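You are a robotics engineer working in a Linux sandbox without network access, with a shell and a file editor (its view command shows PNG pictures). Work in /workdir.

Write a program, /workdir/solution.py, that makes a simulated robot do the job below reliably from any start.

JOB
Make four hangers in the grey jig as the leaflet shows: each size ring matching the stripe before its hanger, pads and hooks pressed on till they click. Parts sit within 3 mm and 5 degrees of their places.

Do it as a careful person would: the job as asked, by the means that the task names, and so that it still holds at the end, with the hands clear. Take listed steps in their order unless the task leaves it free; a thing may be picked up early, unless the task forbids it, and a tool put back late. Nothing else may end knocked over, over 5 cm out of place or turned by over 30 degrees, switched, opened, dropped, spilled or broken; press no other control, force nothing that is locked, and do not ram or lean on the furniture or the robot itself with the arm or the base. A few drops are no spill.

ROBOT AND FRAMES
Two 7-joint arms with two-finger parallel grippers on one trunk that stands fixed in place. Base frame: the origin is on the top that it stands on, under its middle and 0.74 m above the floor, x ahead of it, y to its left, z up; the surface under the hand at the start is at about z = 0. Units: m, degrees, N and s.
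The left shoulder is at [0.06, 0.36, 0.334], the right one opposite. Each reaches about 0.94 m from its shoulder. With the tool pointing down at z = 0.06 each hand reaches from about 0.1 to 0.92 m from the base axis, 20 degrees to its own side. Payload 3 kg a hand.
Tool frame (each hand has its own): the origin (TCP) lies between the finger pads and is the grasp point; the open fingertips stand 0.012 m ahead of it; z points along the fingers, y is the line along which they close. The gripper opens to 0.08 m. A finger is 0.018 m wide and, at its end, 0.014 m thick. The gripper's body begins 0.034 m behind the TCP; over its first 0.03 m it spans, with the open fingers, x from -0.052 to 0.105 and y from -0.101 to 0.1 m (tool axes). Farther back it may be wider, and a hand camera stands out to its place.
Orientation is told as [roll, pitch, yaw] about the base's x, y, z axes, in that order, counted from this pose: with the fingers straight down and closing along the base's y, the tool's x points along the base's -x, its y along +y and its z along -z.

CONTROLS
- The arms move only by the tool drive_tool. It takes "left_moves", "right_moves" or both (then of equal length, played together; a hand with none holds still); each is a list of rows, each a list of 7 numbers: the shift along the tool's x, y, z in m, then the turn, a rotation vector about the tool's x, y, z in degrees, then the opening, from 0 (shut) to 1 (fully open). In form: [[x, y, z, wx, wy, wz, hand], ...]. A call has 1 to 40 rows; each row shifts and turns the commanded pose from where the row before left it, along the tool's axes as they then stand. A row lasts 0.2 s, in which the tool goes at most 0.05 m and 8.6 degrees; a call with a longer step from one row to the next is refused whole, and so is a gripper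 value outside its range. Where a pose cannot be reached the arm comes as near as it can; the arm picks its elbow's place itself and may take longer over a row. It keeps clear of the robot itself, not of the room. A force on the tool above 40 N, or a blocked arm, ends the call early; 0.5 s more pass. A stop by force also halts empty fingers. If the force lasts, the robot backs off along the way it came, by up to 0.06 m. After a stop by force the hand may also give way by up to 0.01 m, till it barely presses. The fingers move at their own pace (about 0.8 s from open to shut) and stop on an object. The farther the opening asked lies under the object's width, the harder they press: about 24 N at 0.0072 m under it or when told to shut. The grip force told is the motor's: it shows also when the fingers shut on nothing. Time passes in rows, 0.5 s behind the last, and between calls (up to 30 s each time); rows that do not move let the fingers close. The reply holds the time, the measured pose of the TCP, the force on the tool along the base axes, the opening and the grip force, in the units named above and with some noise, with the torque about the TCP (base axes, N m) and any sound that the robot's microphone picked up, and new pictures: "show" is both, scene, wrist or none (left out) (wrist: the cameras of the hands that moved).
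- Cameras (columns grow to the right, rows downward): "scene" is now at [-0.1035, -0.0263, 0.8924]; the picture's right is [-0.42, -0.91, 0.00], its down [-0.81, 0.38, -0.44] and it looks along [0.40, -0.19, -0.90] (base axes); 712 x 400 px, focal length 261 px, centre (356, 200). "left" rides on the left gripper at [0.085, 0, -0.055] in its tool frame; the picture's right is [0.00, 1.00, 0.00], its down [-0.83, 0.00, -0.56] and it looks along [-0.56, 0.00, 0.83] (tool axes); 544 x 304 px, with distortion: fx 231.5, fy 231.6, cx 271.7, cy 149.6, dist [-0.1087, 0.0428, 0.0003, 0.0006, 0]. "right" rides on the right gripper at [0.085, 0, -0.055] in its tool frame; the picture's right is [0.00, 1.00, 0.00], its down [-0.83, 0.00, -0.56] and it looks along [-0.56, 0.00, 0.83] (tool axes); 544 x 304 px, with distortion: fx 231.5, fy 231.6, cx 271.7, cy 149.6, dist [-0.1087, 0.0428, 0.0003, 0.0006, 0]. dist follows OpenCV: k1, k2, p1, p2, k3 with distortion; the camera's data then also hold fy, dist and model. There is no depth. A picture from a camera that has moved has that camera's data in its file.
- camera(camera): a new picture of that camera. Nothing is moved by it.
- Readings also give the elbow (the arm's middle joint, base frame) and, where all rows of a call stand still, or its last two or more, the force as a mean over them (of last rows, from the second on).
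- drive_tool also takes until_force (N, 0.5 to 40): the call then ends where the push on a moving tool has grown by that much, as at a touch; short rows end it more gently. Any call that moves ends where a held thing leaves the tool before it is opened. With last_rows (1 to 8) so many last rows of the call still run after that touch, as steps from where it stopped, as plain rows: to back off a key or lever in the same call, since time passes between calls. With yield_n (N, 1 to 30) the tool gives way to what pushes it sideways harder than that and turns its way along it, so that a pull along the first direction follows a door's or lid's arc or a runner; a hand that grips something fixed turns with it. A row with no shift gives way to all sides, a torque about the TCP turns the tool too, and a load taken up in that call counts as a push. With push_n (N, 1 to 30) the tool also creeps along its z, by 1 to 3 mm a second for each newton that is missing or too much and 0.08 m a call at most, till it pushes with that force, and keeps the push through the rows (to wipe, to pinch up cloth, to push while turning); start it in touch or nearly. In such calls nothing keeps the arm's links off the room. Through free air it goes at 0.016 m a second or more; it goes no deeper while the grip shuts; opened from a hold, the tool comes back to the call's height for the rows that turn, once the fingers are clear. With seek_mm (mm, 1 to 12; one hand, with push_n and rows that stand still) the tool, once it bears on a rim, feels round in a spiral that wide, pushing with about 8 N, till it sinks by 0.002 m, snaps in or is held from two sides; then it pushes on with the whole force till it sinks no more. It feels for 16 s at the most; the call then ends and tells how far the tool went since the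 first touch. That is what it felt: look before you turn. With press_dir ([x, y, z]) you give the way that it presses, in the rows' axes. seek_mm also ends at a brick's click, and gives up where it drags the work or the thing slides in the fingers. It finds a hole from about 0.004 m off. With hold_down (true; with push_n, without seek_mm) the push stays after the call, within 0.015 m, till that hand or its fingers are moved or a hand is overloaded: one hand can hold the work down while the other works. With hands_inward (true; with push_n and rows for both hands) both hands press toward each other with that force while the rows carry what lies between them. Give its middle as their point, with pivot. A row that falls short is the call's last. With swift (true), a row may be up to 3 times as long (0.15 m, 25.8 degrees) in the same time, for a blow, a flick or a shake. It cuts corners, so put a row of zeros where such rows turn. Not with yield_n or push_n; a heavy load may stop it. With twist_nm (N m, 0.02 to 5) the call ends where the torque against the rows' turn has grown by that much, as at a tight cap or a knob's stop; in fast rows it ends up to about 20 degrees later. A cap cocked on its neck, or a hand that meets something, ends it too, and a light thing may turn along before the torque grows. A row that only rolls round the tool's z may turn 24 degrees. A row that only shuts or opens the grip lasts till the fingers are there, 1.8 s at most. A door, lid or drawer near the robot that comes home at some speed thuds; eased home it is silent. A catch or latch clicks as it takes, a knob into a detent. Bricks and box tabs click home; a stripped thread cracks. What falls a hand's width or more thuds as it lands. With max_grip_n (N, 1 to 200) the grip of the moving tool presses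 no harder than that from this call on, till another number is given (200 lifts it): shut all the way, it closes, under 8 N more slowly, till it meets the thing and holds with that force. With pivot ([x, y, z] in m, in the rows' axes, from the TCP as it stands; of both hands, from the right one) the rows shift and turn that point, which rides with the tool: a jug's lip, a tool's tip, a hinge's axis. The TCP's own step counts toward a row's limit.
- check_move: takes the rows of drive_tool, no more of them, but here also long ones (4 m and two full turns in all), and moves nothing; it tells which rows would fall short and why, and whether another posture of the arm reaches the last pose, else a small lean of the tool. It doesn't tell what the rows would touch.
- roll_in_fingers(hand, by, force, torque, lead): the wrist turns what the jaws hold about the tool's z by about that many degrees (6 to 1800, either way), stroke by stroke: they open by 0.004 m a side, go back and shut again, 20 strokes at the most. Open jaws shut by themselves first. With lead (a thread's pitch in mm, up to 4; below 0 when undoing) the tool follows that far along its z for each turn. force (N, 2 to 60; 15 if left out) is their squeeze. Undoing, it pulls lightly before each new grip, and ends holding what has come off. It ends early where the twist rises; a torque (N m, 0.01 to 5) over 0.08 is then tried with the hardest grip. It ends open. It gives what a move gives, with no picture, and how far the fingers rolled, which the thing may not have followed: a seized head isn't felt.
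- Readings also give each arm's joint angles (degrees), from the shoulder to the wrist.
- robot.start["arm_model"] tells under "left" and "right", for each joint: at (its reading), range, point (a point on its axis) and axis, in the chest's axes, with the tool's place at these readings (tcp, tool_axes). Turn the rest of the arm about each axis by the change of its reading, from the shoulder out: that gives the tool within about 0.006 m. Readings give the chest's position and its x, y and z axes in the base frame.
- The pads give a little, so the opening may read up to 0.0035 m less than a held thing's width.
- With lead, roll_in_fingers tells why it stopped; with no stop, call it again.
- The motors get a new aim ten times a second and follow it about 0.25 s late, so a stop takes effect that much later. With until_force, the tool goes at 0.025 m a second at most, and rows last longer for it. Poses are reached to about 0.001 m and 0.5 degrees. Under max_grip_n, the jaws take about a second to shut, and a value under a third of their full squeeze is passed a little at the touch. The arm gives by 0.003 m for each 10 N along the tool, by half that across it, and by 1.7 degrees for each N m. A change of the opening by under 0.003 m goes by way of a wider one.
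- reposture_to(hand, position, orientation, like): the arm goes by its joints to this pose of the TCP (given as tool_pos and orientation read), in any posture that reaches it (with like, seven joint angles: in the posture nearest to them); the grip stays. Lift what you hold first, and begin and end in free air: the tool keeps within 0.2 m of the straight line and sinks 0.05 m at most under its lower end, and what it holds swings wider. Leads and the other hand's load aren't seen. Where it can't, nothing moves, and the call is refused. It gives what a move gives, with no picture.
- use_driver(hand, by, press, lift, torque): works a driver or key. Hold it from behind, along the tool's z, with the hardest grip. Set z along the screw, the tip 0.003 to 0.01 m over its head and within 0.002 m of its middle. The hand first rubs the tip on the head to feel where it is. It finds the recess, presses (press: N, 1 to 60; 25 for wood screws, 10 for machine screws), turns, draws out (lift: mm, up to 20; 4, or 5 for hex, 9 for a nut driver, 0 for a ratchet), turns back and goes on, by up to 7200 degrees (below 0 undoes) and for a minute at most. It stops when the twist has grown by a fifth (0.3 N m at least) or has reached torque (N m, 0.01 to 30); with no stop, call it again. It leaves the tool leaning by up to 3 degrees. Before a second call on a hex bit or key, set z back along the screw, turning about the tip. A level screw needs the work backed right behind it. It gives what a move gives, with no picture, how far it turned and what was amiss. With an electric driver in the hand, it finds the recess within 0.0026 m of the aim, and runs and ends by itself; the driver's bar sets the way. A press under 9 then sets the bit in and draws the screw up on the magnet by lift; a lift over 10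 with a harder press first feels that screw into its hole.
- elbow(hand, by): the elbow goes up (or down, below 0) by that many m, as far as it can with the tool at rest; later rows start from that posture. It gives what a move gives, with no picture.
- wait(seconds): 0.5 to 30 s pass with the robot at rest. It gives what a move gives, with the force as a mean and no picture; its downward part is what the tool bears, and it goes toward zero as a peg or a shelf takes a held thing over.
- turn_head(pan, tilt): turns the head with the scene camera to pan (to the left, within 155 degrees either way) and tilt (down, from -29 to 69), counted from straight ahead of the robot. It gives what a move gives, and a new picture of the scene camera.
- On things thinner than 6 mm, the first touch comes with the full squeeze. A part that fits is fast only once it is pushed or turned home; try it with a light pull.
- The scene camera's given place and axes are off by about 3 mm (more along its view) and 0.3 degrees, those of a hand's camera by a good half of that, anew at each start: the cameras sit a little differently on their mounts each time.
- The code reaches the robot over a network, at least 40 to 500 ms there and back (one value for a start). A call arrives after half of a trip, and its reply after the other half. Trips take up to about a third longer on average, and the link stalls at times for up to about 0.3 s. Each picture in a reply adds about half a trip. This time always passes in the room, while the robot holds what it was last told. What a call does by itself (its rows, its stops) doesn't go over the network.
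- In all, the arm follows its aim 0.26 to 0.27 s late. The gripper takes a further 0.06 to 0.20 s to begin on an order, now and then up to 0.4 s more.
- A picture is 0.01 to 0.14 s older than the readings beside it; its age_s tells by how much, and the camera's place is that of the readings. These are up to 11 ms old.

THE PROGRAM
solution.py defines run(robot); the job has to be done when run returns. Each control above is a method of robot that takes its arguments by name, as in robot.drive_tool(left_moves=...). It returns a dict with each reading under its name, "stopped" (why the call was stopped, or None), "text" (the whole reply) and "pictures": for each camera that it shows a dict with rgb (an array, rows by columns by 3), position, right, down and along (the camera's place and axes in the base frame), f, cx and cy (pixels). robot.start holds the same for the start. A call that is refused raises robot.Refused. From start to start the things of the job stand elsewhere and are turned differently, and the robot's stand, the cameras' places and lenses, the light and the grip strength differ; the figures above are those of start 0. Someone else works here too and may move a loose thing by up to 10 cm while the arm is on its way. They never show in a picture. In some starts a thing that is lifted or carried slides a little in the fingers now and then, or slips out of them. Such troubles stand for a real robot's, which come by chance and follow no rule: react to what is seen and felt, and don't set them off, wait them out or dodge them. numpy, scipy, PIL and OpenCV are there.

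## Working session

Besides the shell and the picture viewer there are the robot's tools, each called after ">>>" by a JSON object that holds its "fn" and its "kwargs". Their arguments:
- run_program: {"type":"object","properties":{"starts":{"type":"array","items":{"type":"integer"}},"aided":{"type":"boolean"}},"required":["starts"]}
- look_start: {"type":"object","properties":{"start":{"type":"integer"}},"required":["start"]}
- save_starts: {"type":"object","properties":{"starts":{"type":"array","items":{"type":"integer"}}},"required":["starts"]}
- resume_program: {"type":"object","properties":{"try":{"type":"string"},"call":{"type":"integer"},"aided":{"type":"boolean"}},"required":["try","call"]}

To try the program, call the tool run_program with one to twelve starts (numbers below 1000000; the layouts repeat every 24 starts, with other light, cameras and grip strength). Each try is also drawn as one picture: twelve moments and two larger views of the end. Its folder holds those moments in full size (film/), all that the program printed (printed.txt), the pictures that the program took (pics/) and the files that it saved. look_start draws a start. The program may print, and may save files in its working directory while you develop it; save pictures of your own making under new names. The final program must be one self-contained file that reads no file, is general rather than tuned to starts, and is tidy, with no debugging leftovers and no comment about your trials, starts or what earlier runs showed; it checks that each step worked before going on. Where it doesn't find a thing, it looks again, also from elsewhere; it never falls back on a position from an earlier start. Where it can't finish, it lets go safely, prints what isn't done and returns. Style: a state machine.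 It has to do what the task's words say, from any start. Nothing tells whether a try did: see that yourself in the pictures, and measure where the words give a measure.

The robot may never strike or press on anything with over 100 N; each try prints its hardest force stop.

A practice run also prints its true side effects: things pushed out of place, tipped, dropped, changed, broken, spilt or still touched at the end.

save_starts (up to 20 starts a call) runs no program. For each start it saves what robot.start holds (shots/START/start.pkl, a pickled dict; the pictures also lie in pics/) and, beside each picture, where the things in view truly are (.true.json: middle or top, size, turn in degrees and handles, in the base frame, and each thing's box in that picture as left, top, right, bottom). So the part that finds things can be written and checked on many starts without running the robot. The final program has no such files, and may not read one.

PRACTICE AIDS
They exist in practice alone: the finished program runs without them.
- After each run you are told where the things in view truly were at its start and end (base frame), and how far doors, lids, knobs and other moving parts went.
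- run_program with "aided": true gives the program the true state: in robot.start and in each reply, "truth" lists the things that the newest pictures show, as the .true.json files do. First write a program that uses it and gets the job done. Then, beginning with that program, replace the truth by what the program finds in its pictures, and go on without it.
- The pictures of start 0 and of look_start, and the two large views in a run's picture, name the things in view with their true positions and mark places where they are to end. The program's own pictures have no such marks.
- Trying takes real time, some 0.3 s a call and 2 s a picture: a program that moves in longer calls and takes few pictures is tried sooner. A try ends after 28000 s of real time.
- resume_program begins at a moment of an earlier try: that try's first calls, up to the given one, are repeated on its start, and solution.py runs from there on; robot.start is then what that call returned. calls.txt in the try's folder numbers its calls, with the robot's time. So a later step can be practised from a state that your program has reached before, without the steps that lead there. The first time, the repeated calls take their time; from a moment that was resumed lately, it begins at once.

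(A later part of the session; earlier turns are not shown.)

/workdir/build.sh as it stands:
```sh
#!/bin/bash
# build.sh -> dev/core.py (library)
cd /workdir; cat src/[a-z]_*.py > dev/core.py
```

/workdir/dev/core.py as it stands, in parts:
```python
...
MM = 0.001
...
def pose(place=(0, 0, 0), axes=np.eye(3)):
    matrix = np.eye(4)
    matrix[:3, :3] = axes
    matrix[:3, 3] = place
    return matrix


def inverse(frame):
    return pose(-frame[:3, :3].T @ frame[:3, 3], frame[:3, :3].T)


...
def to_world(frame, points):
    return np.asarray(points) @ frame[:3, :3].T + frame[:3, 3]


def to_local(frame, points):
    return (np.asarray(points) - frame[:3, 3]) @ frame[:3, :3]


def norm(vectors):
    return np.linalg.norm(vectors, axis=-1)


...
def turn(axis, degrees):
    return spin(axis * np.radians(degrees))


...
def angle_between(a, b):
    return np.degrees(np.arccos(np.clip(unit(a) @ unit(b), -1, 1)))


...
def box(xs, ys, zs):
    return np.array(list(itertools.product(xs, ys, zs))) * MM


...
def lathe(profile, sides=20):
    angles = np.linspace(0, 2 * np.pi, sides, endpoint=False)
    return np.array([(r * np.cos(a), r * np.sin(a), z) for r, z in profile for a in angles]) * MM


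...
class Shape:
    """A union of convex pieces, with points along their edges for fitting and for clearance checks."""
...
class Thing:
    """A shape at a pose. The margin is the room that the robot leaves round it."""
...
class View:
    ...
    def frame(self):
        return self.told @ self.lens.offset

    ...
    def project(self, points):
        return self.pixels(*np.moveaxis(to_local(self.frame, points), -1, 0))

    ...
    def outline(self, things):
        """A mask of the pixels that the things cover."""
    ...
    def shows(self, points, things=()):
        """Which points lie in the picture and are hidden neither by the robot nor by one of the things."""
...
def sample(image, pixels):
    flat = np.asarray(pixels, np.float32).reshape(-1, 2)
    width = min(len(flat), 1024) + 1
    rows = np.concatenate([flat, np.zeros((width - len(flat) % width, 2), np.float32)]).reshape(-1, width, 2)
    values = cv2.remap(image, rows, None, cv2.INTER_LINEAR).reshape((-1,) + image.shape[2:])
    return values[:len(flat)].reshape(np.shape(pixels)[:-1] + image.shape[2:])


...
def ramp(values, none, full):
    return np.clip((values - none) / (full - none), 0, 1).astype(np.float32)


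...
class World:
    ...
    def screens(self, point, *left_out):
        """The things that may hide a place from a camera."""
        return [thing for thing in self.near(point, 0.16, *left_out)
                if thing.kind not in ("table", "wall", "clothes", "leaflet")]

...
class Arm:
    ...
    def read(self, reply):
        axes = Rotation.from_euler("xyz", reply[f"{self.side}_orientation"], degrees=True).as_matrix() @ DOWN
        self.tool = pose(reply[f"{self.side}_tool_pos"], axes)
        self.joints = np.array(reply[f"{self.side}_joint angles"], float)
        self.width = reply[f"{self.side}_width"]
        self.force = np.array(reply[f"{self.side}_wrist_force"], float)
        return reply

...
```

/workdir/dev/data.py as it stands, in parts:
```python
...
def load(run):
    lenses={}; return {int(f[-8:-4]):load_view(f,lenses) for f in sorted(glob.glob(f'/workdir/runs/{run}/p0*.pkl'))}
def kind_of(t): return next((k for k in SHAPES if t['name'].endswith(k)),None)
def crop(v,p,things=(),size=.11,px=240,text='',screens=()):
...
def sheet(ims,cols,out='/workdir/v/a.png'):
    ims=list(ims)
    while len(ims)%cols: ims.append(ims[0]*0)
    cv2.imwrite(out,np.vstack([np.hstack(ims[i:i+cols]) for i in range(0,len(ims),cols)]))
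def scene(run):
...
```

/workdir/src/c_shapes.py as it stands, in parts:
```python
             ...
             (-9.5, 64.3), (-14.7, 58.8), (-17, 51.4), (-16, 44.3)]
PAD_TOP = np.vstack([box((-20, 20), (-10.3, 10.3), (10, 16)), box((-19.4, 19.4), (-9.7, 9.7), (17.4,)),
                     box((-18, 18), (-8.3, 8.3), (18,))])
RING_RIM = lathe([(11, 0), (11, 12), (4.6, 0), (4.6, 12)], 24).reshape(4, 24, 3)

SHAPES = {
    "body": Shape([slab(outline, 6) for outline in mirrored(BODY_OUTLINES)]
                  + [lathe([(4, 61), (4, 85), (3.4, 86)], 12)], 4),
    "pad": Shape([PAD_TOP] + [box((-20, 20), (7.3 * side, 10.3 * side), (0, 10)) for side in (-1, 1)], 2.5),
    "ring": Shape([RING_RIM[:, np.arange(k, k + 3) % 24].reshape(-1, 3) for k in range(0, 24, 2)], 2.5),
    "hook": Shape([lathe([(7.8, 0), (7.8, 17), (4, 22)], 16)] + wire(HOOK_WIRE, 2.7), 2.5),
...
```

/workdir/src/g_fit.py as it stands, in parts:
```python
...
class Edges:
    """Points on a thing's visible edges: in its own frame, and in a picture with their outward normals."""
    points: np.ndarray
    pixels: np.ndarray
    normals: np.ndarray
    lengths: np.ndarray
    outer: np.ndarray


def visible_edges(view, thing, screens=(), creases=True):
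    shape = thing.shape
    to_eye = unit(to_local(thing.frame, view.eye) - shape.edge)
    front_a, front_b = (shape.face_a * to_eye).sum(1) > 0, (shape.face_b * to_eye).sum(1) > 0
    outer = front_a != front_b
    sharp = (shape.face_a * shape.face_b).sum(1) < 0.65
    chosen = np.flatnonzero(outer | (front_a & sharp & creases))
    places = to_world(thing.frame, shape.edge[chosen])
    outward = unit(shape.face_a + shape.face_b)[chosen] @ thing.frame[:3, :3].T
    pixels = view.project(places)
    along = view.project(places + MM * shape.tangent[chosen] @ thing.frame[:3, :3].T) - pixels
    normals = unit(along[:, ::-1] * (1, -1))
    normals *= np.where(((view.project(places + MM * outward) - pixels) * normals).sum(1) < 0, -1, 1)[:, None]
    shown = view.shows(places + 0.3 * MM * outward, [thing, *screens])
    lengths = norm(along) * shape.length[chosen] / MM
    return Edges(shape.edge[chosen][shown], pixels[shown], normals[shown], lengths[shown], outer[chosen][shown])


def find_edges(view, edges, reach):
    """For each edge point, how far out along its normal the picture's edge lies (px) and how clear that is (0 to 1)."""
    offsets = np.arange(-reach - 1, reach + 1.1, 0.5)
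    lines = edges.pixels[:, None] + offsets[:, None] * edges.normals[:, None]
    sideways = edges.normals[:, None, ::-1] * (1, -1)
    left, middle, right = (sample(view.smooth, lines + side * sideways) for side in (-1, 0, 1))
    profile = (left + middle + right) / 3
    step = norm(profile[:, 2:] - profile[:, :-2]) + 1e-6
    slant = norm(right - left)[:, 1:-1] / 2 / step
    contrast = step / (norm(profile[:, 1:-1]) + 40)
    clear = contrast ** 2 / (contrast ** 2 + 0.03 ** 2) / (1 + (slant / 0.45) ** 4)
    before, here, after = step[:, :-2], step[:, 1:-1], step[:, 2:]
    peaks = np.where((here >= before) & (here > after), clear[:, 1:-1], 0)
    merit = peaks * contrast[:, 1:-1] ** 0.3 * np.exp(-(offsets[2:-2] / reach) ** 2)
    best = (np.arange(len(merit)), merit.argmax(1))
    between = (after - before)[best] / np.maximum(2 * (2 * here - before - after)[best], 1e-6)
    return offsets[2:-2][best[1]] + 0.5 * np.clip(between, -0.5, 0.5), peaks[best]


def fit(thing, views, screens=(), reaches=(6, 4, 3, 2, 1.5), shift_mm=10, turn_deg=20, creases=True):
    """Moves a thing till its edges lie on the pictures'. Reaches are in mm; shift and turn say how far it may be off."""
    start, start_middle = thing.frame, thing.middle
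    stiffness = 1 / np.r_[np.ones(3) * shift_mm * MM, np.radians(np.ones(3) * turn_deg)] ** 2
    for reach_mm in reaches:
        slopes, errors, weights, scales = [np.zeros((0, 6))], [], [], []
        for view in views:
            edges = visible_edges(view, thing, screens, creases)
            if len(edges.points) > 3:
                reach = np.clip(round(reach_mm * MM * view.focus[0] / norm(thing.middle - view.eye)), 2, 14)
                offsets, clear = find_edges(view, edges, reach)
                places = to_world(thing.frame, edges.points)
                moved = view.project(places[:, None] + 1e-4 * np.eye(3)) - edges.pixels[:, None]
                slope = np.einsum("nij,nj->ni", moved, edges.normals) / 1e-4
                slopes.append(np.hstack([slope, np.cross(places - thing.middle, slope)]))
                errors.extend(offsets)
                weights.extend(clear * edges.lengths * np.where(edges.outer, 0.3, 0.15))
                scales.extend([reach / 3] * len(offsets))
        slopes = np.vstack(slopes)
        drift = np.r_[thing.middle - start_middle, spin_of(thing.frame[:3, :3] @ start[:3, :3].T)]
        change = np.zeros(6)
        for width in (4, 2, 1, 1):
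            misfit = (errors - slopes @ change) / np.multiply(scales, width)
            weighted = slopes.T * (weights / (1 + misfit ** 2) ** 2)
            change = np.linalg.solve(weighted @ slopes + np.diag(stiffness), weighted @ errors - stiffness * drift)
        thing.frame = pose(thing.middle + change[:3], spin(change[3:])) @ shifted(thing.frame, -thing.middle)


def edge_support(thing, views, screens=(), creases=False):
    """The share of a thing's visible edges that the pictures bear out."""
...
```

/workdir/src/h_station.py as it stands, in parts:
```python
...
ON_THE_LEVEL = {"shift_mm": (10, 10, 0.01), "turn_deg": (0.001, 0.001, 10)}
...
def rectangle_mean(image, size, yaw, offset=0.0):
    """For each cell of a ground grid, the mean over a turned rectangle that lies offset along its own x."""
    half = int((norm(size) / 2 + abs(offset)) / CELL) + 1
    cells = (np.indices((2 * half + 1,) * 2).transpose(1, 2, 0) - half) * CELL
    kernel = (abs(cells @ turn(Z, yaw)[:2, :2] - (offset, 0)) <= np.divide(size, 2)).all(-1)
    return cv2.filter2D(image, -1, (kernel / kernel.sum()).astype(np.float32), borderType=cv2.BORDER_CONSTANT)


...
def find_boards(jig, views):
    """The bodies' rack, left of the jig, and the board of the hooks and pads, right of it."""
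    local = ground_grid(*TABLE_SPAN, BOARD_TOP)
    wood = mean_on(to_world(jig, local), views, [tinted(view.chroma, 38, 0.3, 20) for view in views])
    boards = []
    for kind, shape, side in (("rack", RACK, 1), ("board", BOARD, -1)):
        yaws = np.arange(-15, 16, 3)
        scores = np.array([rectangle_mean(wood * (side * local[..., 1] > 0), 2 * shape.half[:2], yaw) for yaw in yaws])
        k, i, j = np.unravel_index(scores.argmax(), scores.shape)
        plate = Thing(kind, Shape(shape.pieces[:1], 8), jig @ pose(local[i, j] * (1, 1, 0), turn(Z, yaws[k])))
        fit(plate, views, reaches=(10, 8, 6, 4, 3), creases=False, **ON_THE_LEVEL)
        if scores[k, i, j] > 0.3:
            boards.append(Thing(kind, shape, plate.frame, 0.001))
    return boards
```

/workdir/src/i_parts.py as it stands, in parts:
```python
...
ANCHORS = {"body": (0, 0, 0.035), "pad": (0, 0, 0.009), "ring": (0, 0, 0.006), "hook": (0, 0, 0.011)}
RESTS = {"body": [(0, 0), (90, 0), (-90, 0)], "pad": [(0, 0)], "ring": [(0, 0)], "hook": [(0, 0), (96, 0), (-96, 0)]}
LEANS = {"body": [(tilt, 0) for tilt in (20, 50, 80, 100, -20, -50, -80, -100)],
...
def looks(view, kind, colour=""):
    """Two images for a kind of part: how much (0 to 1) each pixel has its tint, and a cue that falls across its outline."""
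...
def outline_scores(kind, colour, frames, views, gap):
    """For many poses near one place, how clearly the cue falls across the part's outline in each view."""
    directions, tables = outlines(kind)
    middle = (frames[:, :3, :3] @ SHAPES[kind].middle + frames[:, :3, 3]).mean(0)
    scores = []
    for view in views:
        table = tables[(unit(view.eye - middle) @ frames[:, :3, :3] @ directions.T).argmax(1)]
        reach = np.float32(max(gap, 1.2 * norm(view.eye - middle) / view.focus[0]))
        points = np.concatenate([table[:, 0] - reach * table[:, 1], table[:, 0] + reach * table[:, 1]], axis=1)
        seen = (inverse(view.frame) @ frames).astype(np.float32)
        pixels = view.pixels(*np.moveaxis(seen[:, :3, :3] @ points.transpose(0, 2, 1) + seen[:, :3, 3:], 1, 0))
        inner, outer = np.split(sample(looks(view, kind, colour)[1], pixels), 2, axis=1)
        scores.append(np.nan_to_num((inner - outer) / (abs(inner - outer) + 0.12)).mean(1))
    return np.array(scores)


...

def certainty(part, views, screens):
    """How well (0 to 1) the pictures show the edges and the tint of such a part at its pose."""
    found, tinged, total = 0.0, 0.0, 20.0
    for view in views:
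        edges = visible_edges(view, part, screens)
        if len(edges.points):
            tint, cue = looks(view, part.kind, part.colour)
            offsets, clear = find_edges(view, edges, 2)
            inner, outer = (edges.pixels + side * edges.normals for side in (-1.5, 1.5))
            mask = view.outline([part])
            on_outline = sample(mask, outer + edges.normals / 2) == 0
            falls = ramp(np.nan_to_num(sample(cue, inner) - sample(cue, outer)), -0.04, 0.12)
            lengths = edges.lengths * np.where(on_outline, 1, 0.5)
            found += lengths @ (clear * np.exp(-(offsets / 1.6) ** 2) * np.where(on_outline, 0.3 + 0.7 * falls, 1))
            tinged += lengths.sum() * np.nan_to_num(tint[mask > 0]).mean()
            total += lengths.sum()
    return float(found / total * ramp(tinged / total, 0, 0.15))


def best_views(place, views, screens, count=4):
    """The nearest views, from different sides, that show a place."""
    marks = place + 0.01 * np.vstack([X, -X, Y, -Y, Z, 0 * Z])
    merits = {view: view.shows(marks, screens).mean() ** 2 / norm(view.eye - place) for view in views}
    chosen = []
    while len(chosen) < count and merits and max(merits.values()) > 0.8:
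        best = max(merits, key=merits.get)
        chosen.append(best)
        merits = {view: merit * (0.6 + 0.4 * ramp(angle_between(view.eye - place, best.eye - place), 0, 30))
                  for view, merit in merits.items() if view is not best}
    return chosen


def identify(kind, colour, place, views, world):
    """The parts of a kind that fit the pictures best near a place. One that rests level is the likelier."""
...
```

View /workdir/v/a.png

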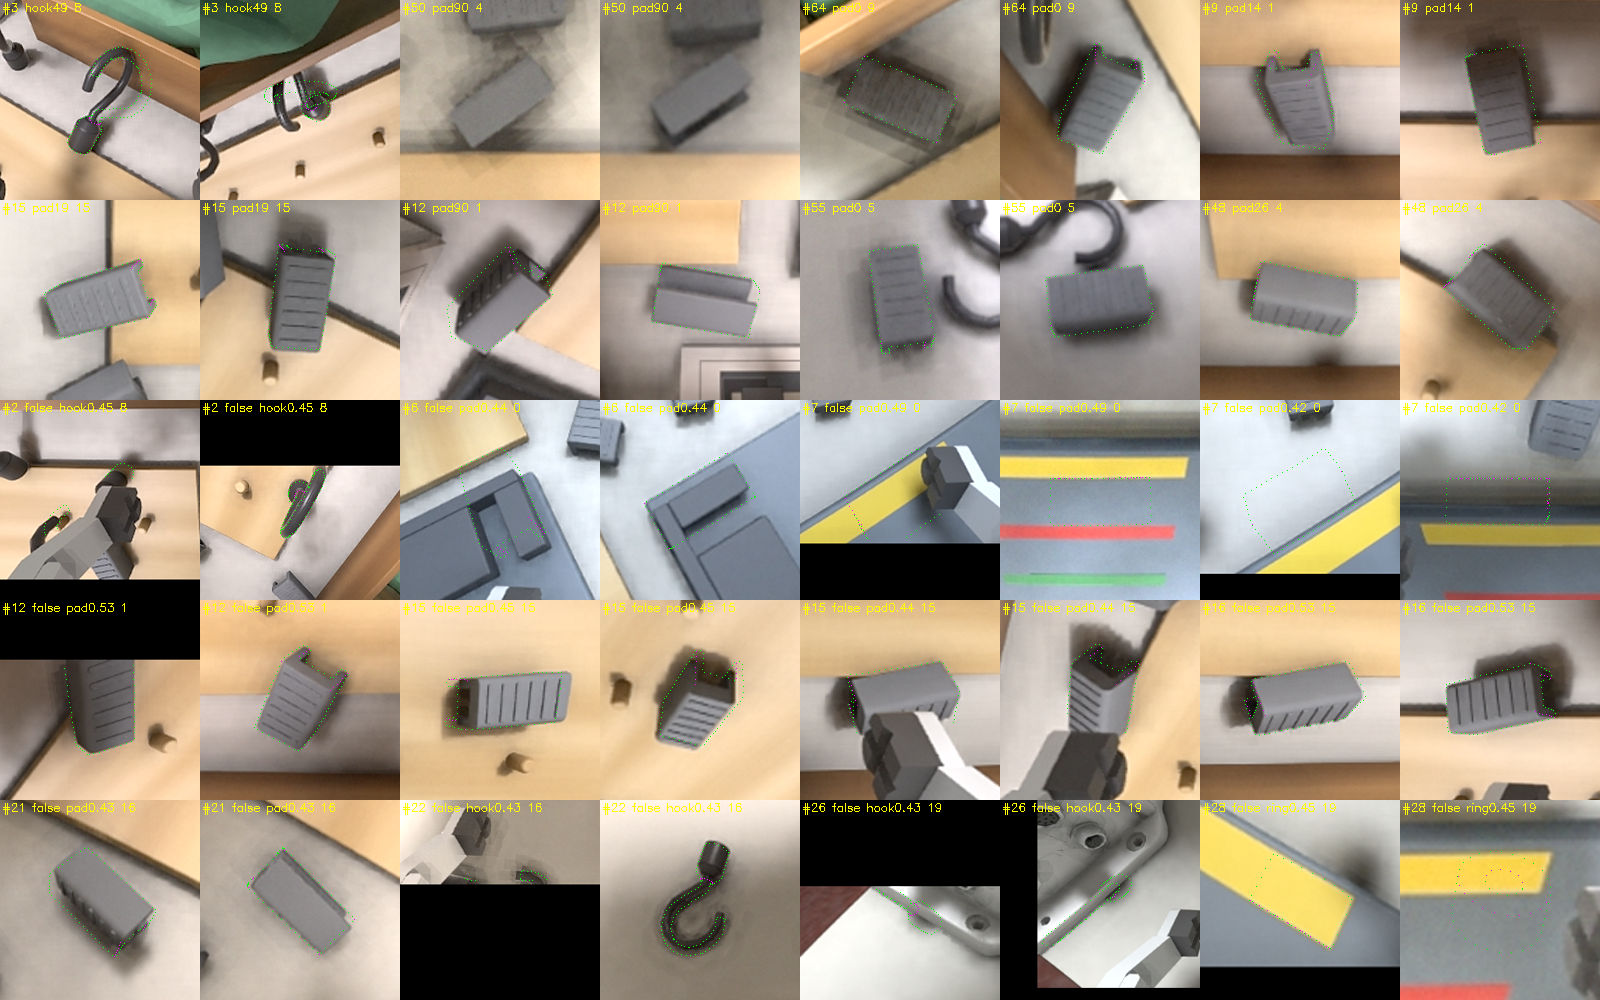

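```bash
cd /workdir && python - <<'E'
p='src/i_parts.py'; s=open(p).read()
a=s.index('def certainty('); b=s.index('def best_views')
s=s[:a]+'''def certainty(part, views, screens):
    """How well (0 to 1) the pictures show such a part at its pose: its tint, and its edges in all directions."""
    found, weakest, tinged, total = 0.0, 0.0, 0.0, 20.0
    for view in views:
        edges = visible_edges(view, part, screens)
        if len(edges.points):
            tint, cue = looks(view, part.kind, part.colour)
            offsets, clear = find_edges(view, edges, 2)
            inner, outer = (edges.pixels + side * edges.normals for side in (-1.5, 1.5))
            mask = view.outline([part])
            on_outline = sample(mask, outer + edges.normals / 2) == 0
            falls = ramp(np.nan_to_num(sample(cue, inner) - sample(cue, outer)), -0.04, 0.1)
            lengths = edges.lengths * np.where(on_outline, 1, 0.5)
            borne_out = lengths * clear * np.exp(-(offsets / 1.6) ** 2) * np.where(on_outline, 0.3 + 0.7 * falls, 1)
            across = (edges.normals @ lathe([(1 / MM, 0)], 16)[:8, :2].T) ** 4
            found += borne_out.sum()
            weakest += lengths.sum() * (borne_out @ across / (lengths @ across + 1)).min()
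            tinged += lengths.sum() * np.nan_to_num(tint[mask > 0]).mean()
            total += lengths.sum()
    return float(np.sqrt(found * weakest) / total * ramp(tinged / total, -0.05, 0.12))


def ribbing(pad, views):
    """How strongly the pictures show ribs on the face that is taken for a pad's top; None if none sees that face."""
    xs = np.arange(-18, 18, 0.5)
    face = to_world(pad.frame, box(xs, range(-6, 7), (17.5,)))
    waves = np.exp(2j * np.pi * np.outer(xs, (1, 2)) / RIB_PITCH)
    return max((norm(np.log(sample(view.rgb, view.project(face)).reshape(len(xs), -1).mean(1) + 8) @ waves) / len(xs)
                for view in views if angle_between(view.eye - pad.middle, pad.frame[:3, 2]) < 72 and view.shows(face).all()),
               default=None)


'''+s[b:]
s=s.replace('"pad": [(0, 0)], "ring"','"pad": [(0, 0), (0, 0), (90, 0)], "ring"')
open(p,'w').write(s)
p='src/c_shapes.py'; s=open(p).read(); s=s.replace('RING_RIM =','RIB_PITCH = 6\nRING_RIM ='); open(p,'w').write(s)
p='src/g_fit.py'; s=open(p).read(); s=s.replace('0.03 ** 2','0.02 ** 2'); open(p,'w').write(s)
p='src/h_station.py'; s=open(p).read()
a=s.index('        yaws = np.arange(-15, 16, 3)')
s=s[:a]+'''        plate, plates = Shape(shape.pieces[:1], 8), []
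        for yaw in range(-15, 16, 3):
            scores = rectangle_mean(wood * (side * local[..., 1] > 0), 2 * shape.half[:2], yaw)
            best = np.unravel_index(scores.argmax(), scores.shape)
            plates.append((scores[best], Thing(kind, plate, jig @ pose(local[best] * (1, 1, 0), turn(Z, yaw)))))
        plates = [thing for score, thing in sorted(plates, key=lambda pair: -pair[0])[:5] if score > 0.3]
        for thing in plates:
            fit(thing, views, reaches=(14, 10, 8, 6, 4, 3), creases=False, **ON_THE_LEVEL)
        if plates:
            boards.append(Thing(kind, shape, max(plates, key=lambda thing: edge_support(thing, views)).frame, 0.001))
    return boards


'''
open(p,'w').write(s)
E
./build.sh; cd dev; export OMP_NUM_THREADS=1 OPENBLAS_NUM_THREADS=1; python t5.py | sed 's/(\[[^)]*)//;s/(\[[^)]*)//' ; python t13.py; cat > t15.py <<'E'
from data import *
R=pickle.load(open('/tmp/close.pkl','rb')); S={}
for i,(run,p,t,moved,m,false,dt) in enumerate(R):
    if kind_of(t)!='pad' or not m: continue
    if run not in S: S[run]=scene(run)
    vs=S[run][2][p]; mid=pose(SHAPES['pad'].middle); o=[]
    for a in range(0,360,90):
        q=Thing('pad',SHAPES['pad'],m[0]@mid@pose(axes=turn(X,a))@inverse(mid)); r=ribbing(q,vs)
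        o.append(f"{angle_between(q.frame[:3,2],Z):3.0f}:"+('  -' if r is None else f"{r*1000:3.0f}"))
    print(i,t['tilt'],*o,end=' | ' if i%2 else '\n')
E
python t15.py
```

```text
8 [-0.3 -0.2] -0.0 0.92   ([0.3467, 0.3042], 0.5) ([0.3296, -0.3065], -0.1) 3.7
0 [-0.3 -0.3] 0.03 0.91   ([0.3442, 0.3049], 0.2) ([0.3297, -0.3064], 0.0) 3.5
1 [-0.1  0.3] 0.04 0.92   ([0.3442, 0.3061], 0.2) ([0.3303, -0.3058], 0.1) 3.5
15 [-0.3 -0.1] 0.04 0.92   ([0.3345, 0.3149], 2.4) ([0.3298, -0.306], 0.1) 3.4
16 [ 0.1 -0.4] 0.03 0.91   ([0.3447, 0.305], 0.2) ([0.3301, -0.3061], -0.1) 3.4
19 [ 0.3 -0.5] 0.07 0.9   ([0.3406, 0.3061], -2.2) ([0.3302, -0.3065], 0.0) 3.5
21 [-0.2 -0.6] -0.0 0.91   ([0.3447, 0.3053], 0.0) ([0.3295, -0.3066], -0.1) 3.2
22 [-0.2 -0.3] -0.05 0.9   ([0.3445, 0.3054], 0.1) ([0.3296, -0.3065], 0.0) 3.2
3 [-0.   0.1] 0.07 0.91   ([0.3444, 0.3052], 0.2) ([0.3302, -0.306], -0.0) 3.3
4 [-0.2  0.1] 0.05 0.9   ([0.344, 0.3053], 0.2) ([0.33, -0.3056], -0.0) 3.4
5 [-0. -0.] 0.0 0.9   ([0.3449, 0.3057], 0.1) ([0.3296, -0.3058], -0.1) 3.4
6 [-0.4 -0.2] 0.0 0.9   ([0.3443, 0.3052], 0.2) ([0.3293, -0.3064], -0.2) 3.2
9 [-0.3 -0.4] 0.11 0.89   ([0.344, 0.306], 0.1) ([0.3297, -0.3065], -0.0) 3.1
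miss 7 #0pad0m #38pad0 #3hook49 #50pad90 #61ring90 #64pad0 #9pad14
hook 15 52/0/0 54/1/-0 58/0/0 58/1/0 62/0/0 64/1/-0 67/2/-0 67/2/1 68/1/0 69/1/0 72/1/-0 72/1/0 75/1/0 75/1/0 76/0/0
false 14 48p#16 49p#57 50p#12 55p#43 59p#63 60h#55 60p#65 63p#21 66h#18 66h#19 66h#22 66h#36 70h#65 74h#17
pad 27 32/2/0#55 35/1/5#48 40/2/0#15 42/1/-7#33 44/1/0#26 45/2/-0#12 47/1/7#16 48/0/1#45 49/1/0#59 49/92/28#57m 50/0/0 50/0/0#49m 50/3/32#11 53/0/0 57/1/0 58/1/0 58/1/0 58/1/0 59/57/0#63m 60/0/0 60/99/4#65m 62/0/0 63/72/90#21m 64/1/0 67/2/1 69/1/0 72/0/0
ring 20 49/1/0#20 51/1/3 56/1/0 58/1/2 59/1/1 63/1/0 64/1/0 64/1/0 65/2/0 66/0/0 66/0/0 66/1/0 66/1/0 67/3/2#30 69/0/0 69/1/0 70/2/0 71/2/0 77/1/1 80/1/0
0.7050058772598488
2 0   0: 75  90:  - 180:  -  90: 19
6 0   0: 44  90:  3 180:  -  90:  -
7 0   0: 57  90:  - 180:  -  90:  - | 10 0   0: 44  90:  - 180:  -  90:  6
11 0  32: 20 122:  - 148:  -  58: 13 | 12 90  90: 17 180:  -  90: 59   0:  7
15 19  19: 65  97:  - 161:  -  83:  - | 16 26  33: 52 123:  - 147:  -  57:  5
18 0   0: 64  90:  - 180:  -  90:  -
19 0   0: 51  90:  - 180:  -  90:  - | 21 0  90:  - 180:  -  90:  -   0:  2 | 23 0   0: 41  90:  - 180:  -  90:  1 | 26 0   0: 24  90:  - 180:  -  90:  -
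28 0   0: 15  90:  1 180:  -  90:  3
33 26  19: 53 109:  - 161:  -  71: 13 | 36 0   1: 25  91:  - 179:  -  89:  -
43 0   0: 23  90:  - 180:  -  90:  - | 45 19  20: 72  76:  8 160:  - 104:  - | 46 0   0: 27  90:  - 180:  -  90:  2
48 26  31: 34 121:  - 149:  -  59: 13
49 0   0: 66  90:  - 180:  -  90:  - | 55 0   0: 20  90:  9 180:  -  90:  - | 56 0   0: 25  90:  3 180:  -  90:  -
57 0  28: 24 118:  - 152:  -  62:  2 | 59 0   0: 17  90:  - 180:  -  90:  - | 63 0   0: 37  90:  3 180:  -  90:  2 | 65 0   4: 50  89:  - 176:  -  91:  6 | 
```

```bash
cd /workdir/dev && export OMP_NUM_THREADS=1 OPENBLAS_NUM_THREADS=1; cat > t16.py <<'E'
from data import *
import sys
R=pickle.load(open('/tmp/close.pkl','rb')); S={}; ims=[]
for i in (38,64,55,26,11,50):
    run,p,t,moved,m,false,dt=R[i]
    if run not in S: S[run]=scene(run)
    w=S[run][0]; vs=S[run][2][p]; p=np.array(p); Rm=turn(Z,t['yaw'])@turn(X,t['tilt']); part=Thing('pad',SHAPES['pad'],pose(t['centre']-Rm@SHAPES['pad'].middle,Rm)); sc=w.screens(p)
    fit(part,vs,sc,reaches=(2,1.5,1),**ON_THE_LEVEL)
    for v in vs:
        e=visible_edges(v,part,sc); o,c=find_edges(v,e,3); px=390; size=.06
        im=crop(v,p,[part],px=px,size=size,text=f"#{i} {certainty(part,[v],sc):.2f} lum{sample(v.rgb,v.project(p[None])).mean():.0f}",screens=sc)
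        cc=v.project(p); s=px/(size*v.focus[0]/to_local(v.frame,p)[2])
        for q,k in zip((e.pixels+o[:,None]*e.normals-cc)*s+px/2,c): cv2.circle(im,tuple(q.round().astype(int).tolist()),2,(255*float(k),255*float(k),255*float(1-k)),-1)
        ims.append(im)
sheet(ims,4)
E
python t16.py
```

```text
(no output)
```

View /workdir/v/a.png

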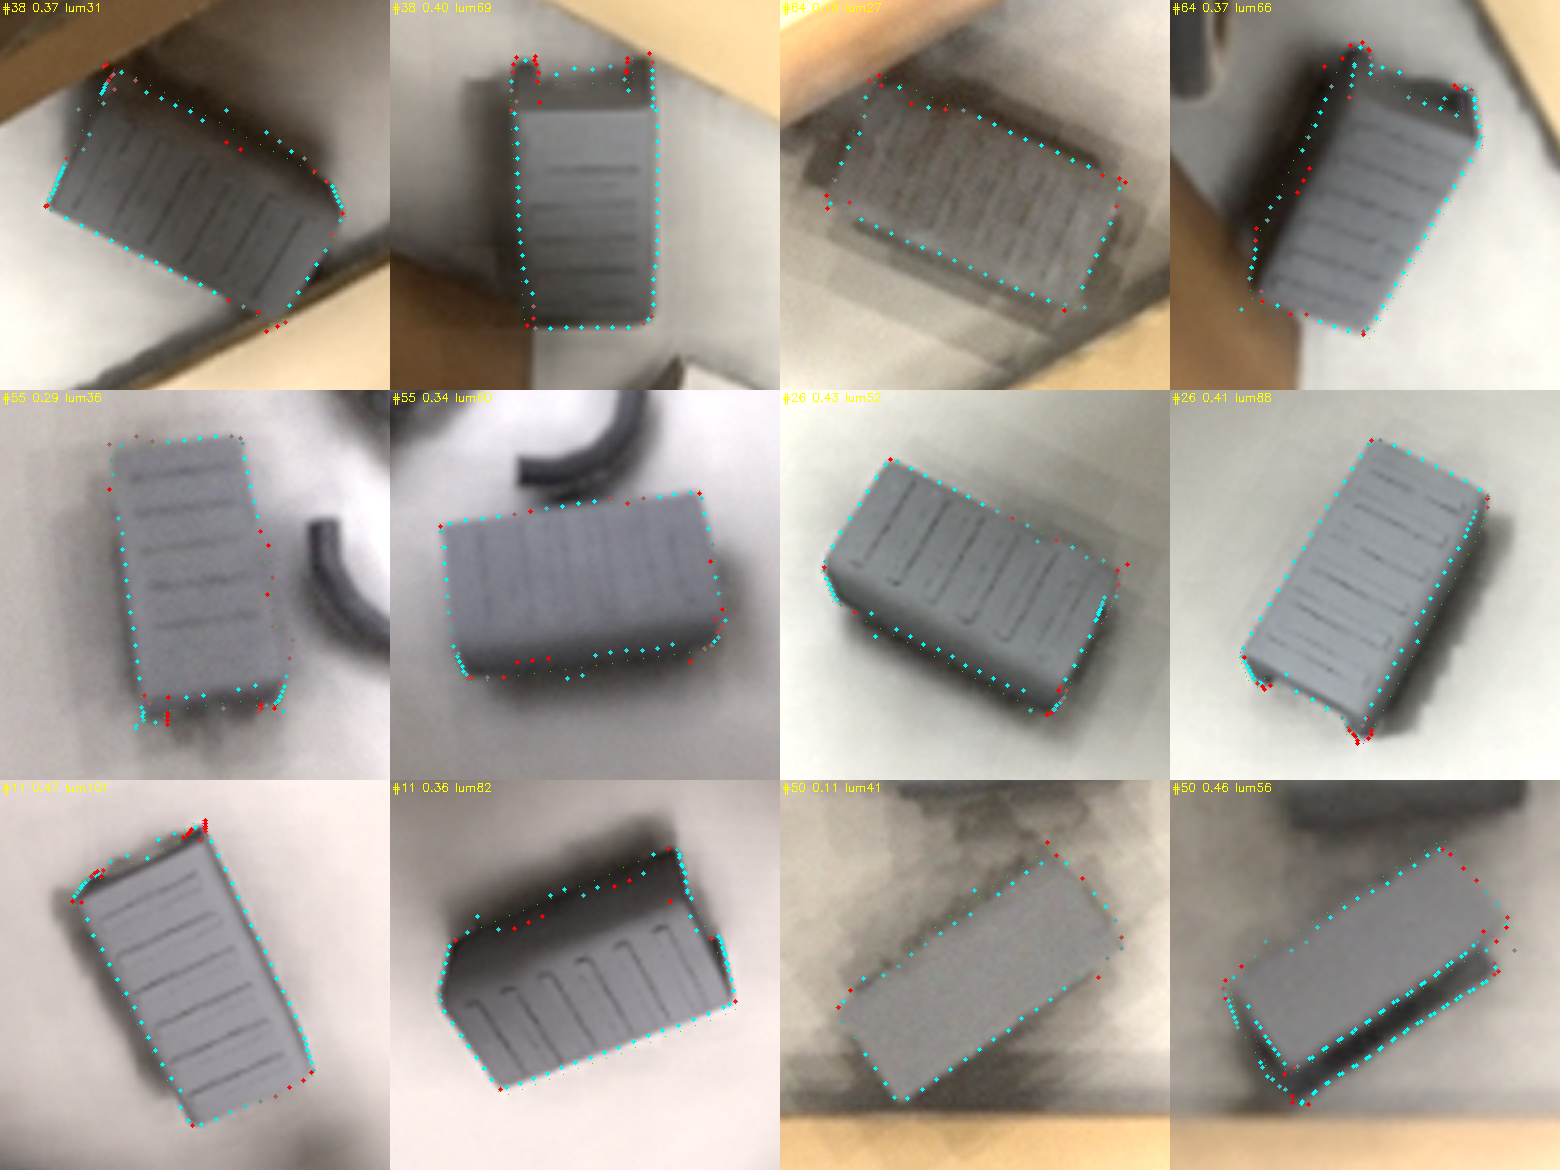

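```bash
cd /workdir && python - <<'E'
p='src/c_shapes.py'; s=open(p).read()
a=s.index('PAD_TOP ='); b=s.index('RIB_PITCH')
s=s[:a]+'PAD_TOP = np.vstack([box((-20, 20), (-10.3, 10.3), (10,)), box((-20, 20), (-10, 10), (17,))])\n'+s[b:]
open(p,'w').write(s)
p='src/g_fit.py'; s=open(p).read()
s=s.replace("    lengths = norm(along) * shape.length[chosen] / MM\n","    lengths = norm(along) * shape.length[chosen] / MM * np.where(outward[:, 2] < -0.5, 0.35, 1)\n")
s=s.replace('''    """Points on a thing's visible edges: in its own frame, and in a picture with their outward normals."""''','''    """Points on a thing's visible edges: in its own frame, and in a picture with their outward normals.

    Lower edges melt into the thing's shadow, so their lengths count for less.
    """''')
s=s.replace("np.where(edges.outer, 0.3, 0.15)","np.where(edges.outer, 0.3, 0.2)")
open(p,'w').write(s)
p='src/i_parts.py'; s=open(p).read()
s=s.replace("0.3 + 0.7 * falls","0.5 + 0.5 * falls").replace("np.where(on_outline, 1, 0.5)","np.where(on_outline, 1, 0.7)")
s=s.replace('''        scores.append(np.nan_to_num((inner - outer) / (abs(inner - outer) + 0.12)).mean(1))''','''        falls = np.nan_to_num((inner - outer) / (abs(inner - outer) + 0.12))
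        scores.append(np.maximum(falls, -0.3 * falls if kind == "pad" else -1).mean(1))''')
open(p,'w').write(s)
E
./build.sh; cd dev; export OMP_NUM_THREADS=1 OPENBLAS_NUM_THREADS=1; python t13.py
```

```text
miss 4 #0pad0m #3hook49 #50pad90 #61ring90
hook 15 55/0/0 56/0/0 57/1/-0 58/1/0 62/1/0 63/0/0 66/1/-1 66/1/0 66/2/0 67/2/-0 70/1/0 70/1/0 72/0/0 72/1/-0 72/1/0
false 17 47p#1 52p#16 55p#15 55p#43 55p#63 57p#57 59h#9 61h#55 61p#12 61p#21 61p#65 63h#19 64h#18 66h#36 68h#65 69h#22 75h#17
pad 30 40/1/4#48 42/1/0#64 43/1/1#9 48/1/0#38 48/1/0#55 48/2/-5#16 51/1/-4 51/2/-3 52/1/0 54/1/-3 55/57/0#63m 56/1/0 57/1/0 57/1/0 57/92/22#57m 59/2/2 60/1/0 60/1/0 60/1/0 61/1/0 61/1/0 61/100/0#65m 61/73/90#21m 64/1/0 64/1/0 64/1/0 65/1/0 65/1/0 66/1/0 72/1/3
ring 20 49/1/0#20 51/1/3 57/1/1 59/1/0 59/1/0 64/1/0 66/2/0 69/1/0 69/1/0 70/0/0 70/2/0 70/3/2#30 72/0/0 72/1/0 73/1/0 74/2/0 75/0/0 75/1/0 76/1/1 81/1/1
0.6916116389675416
```

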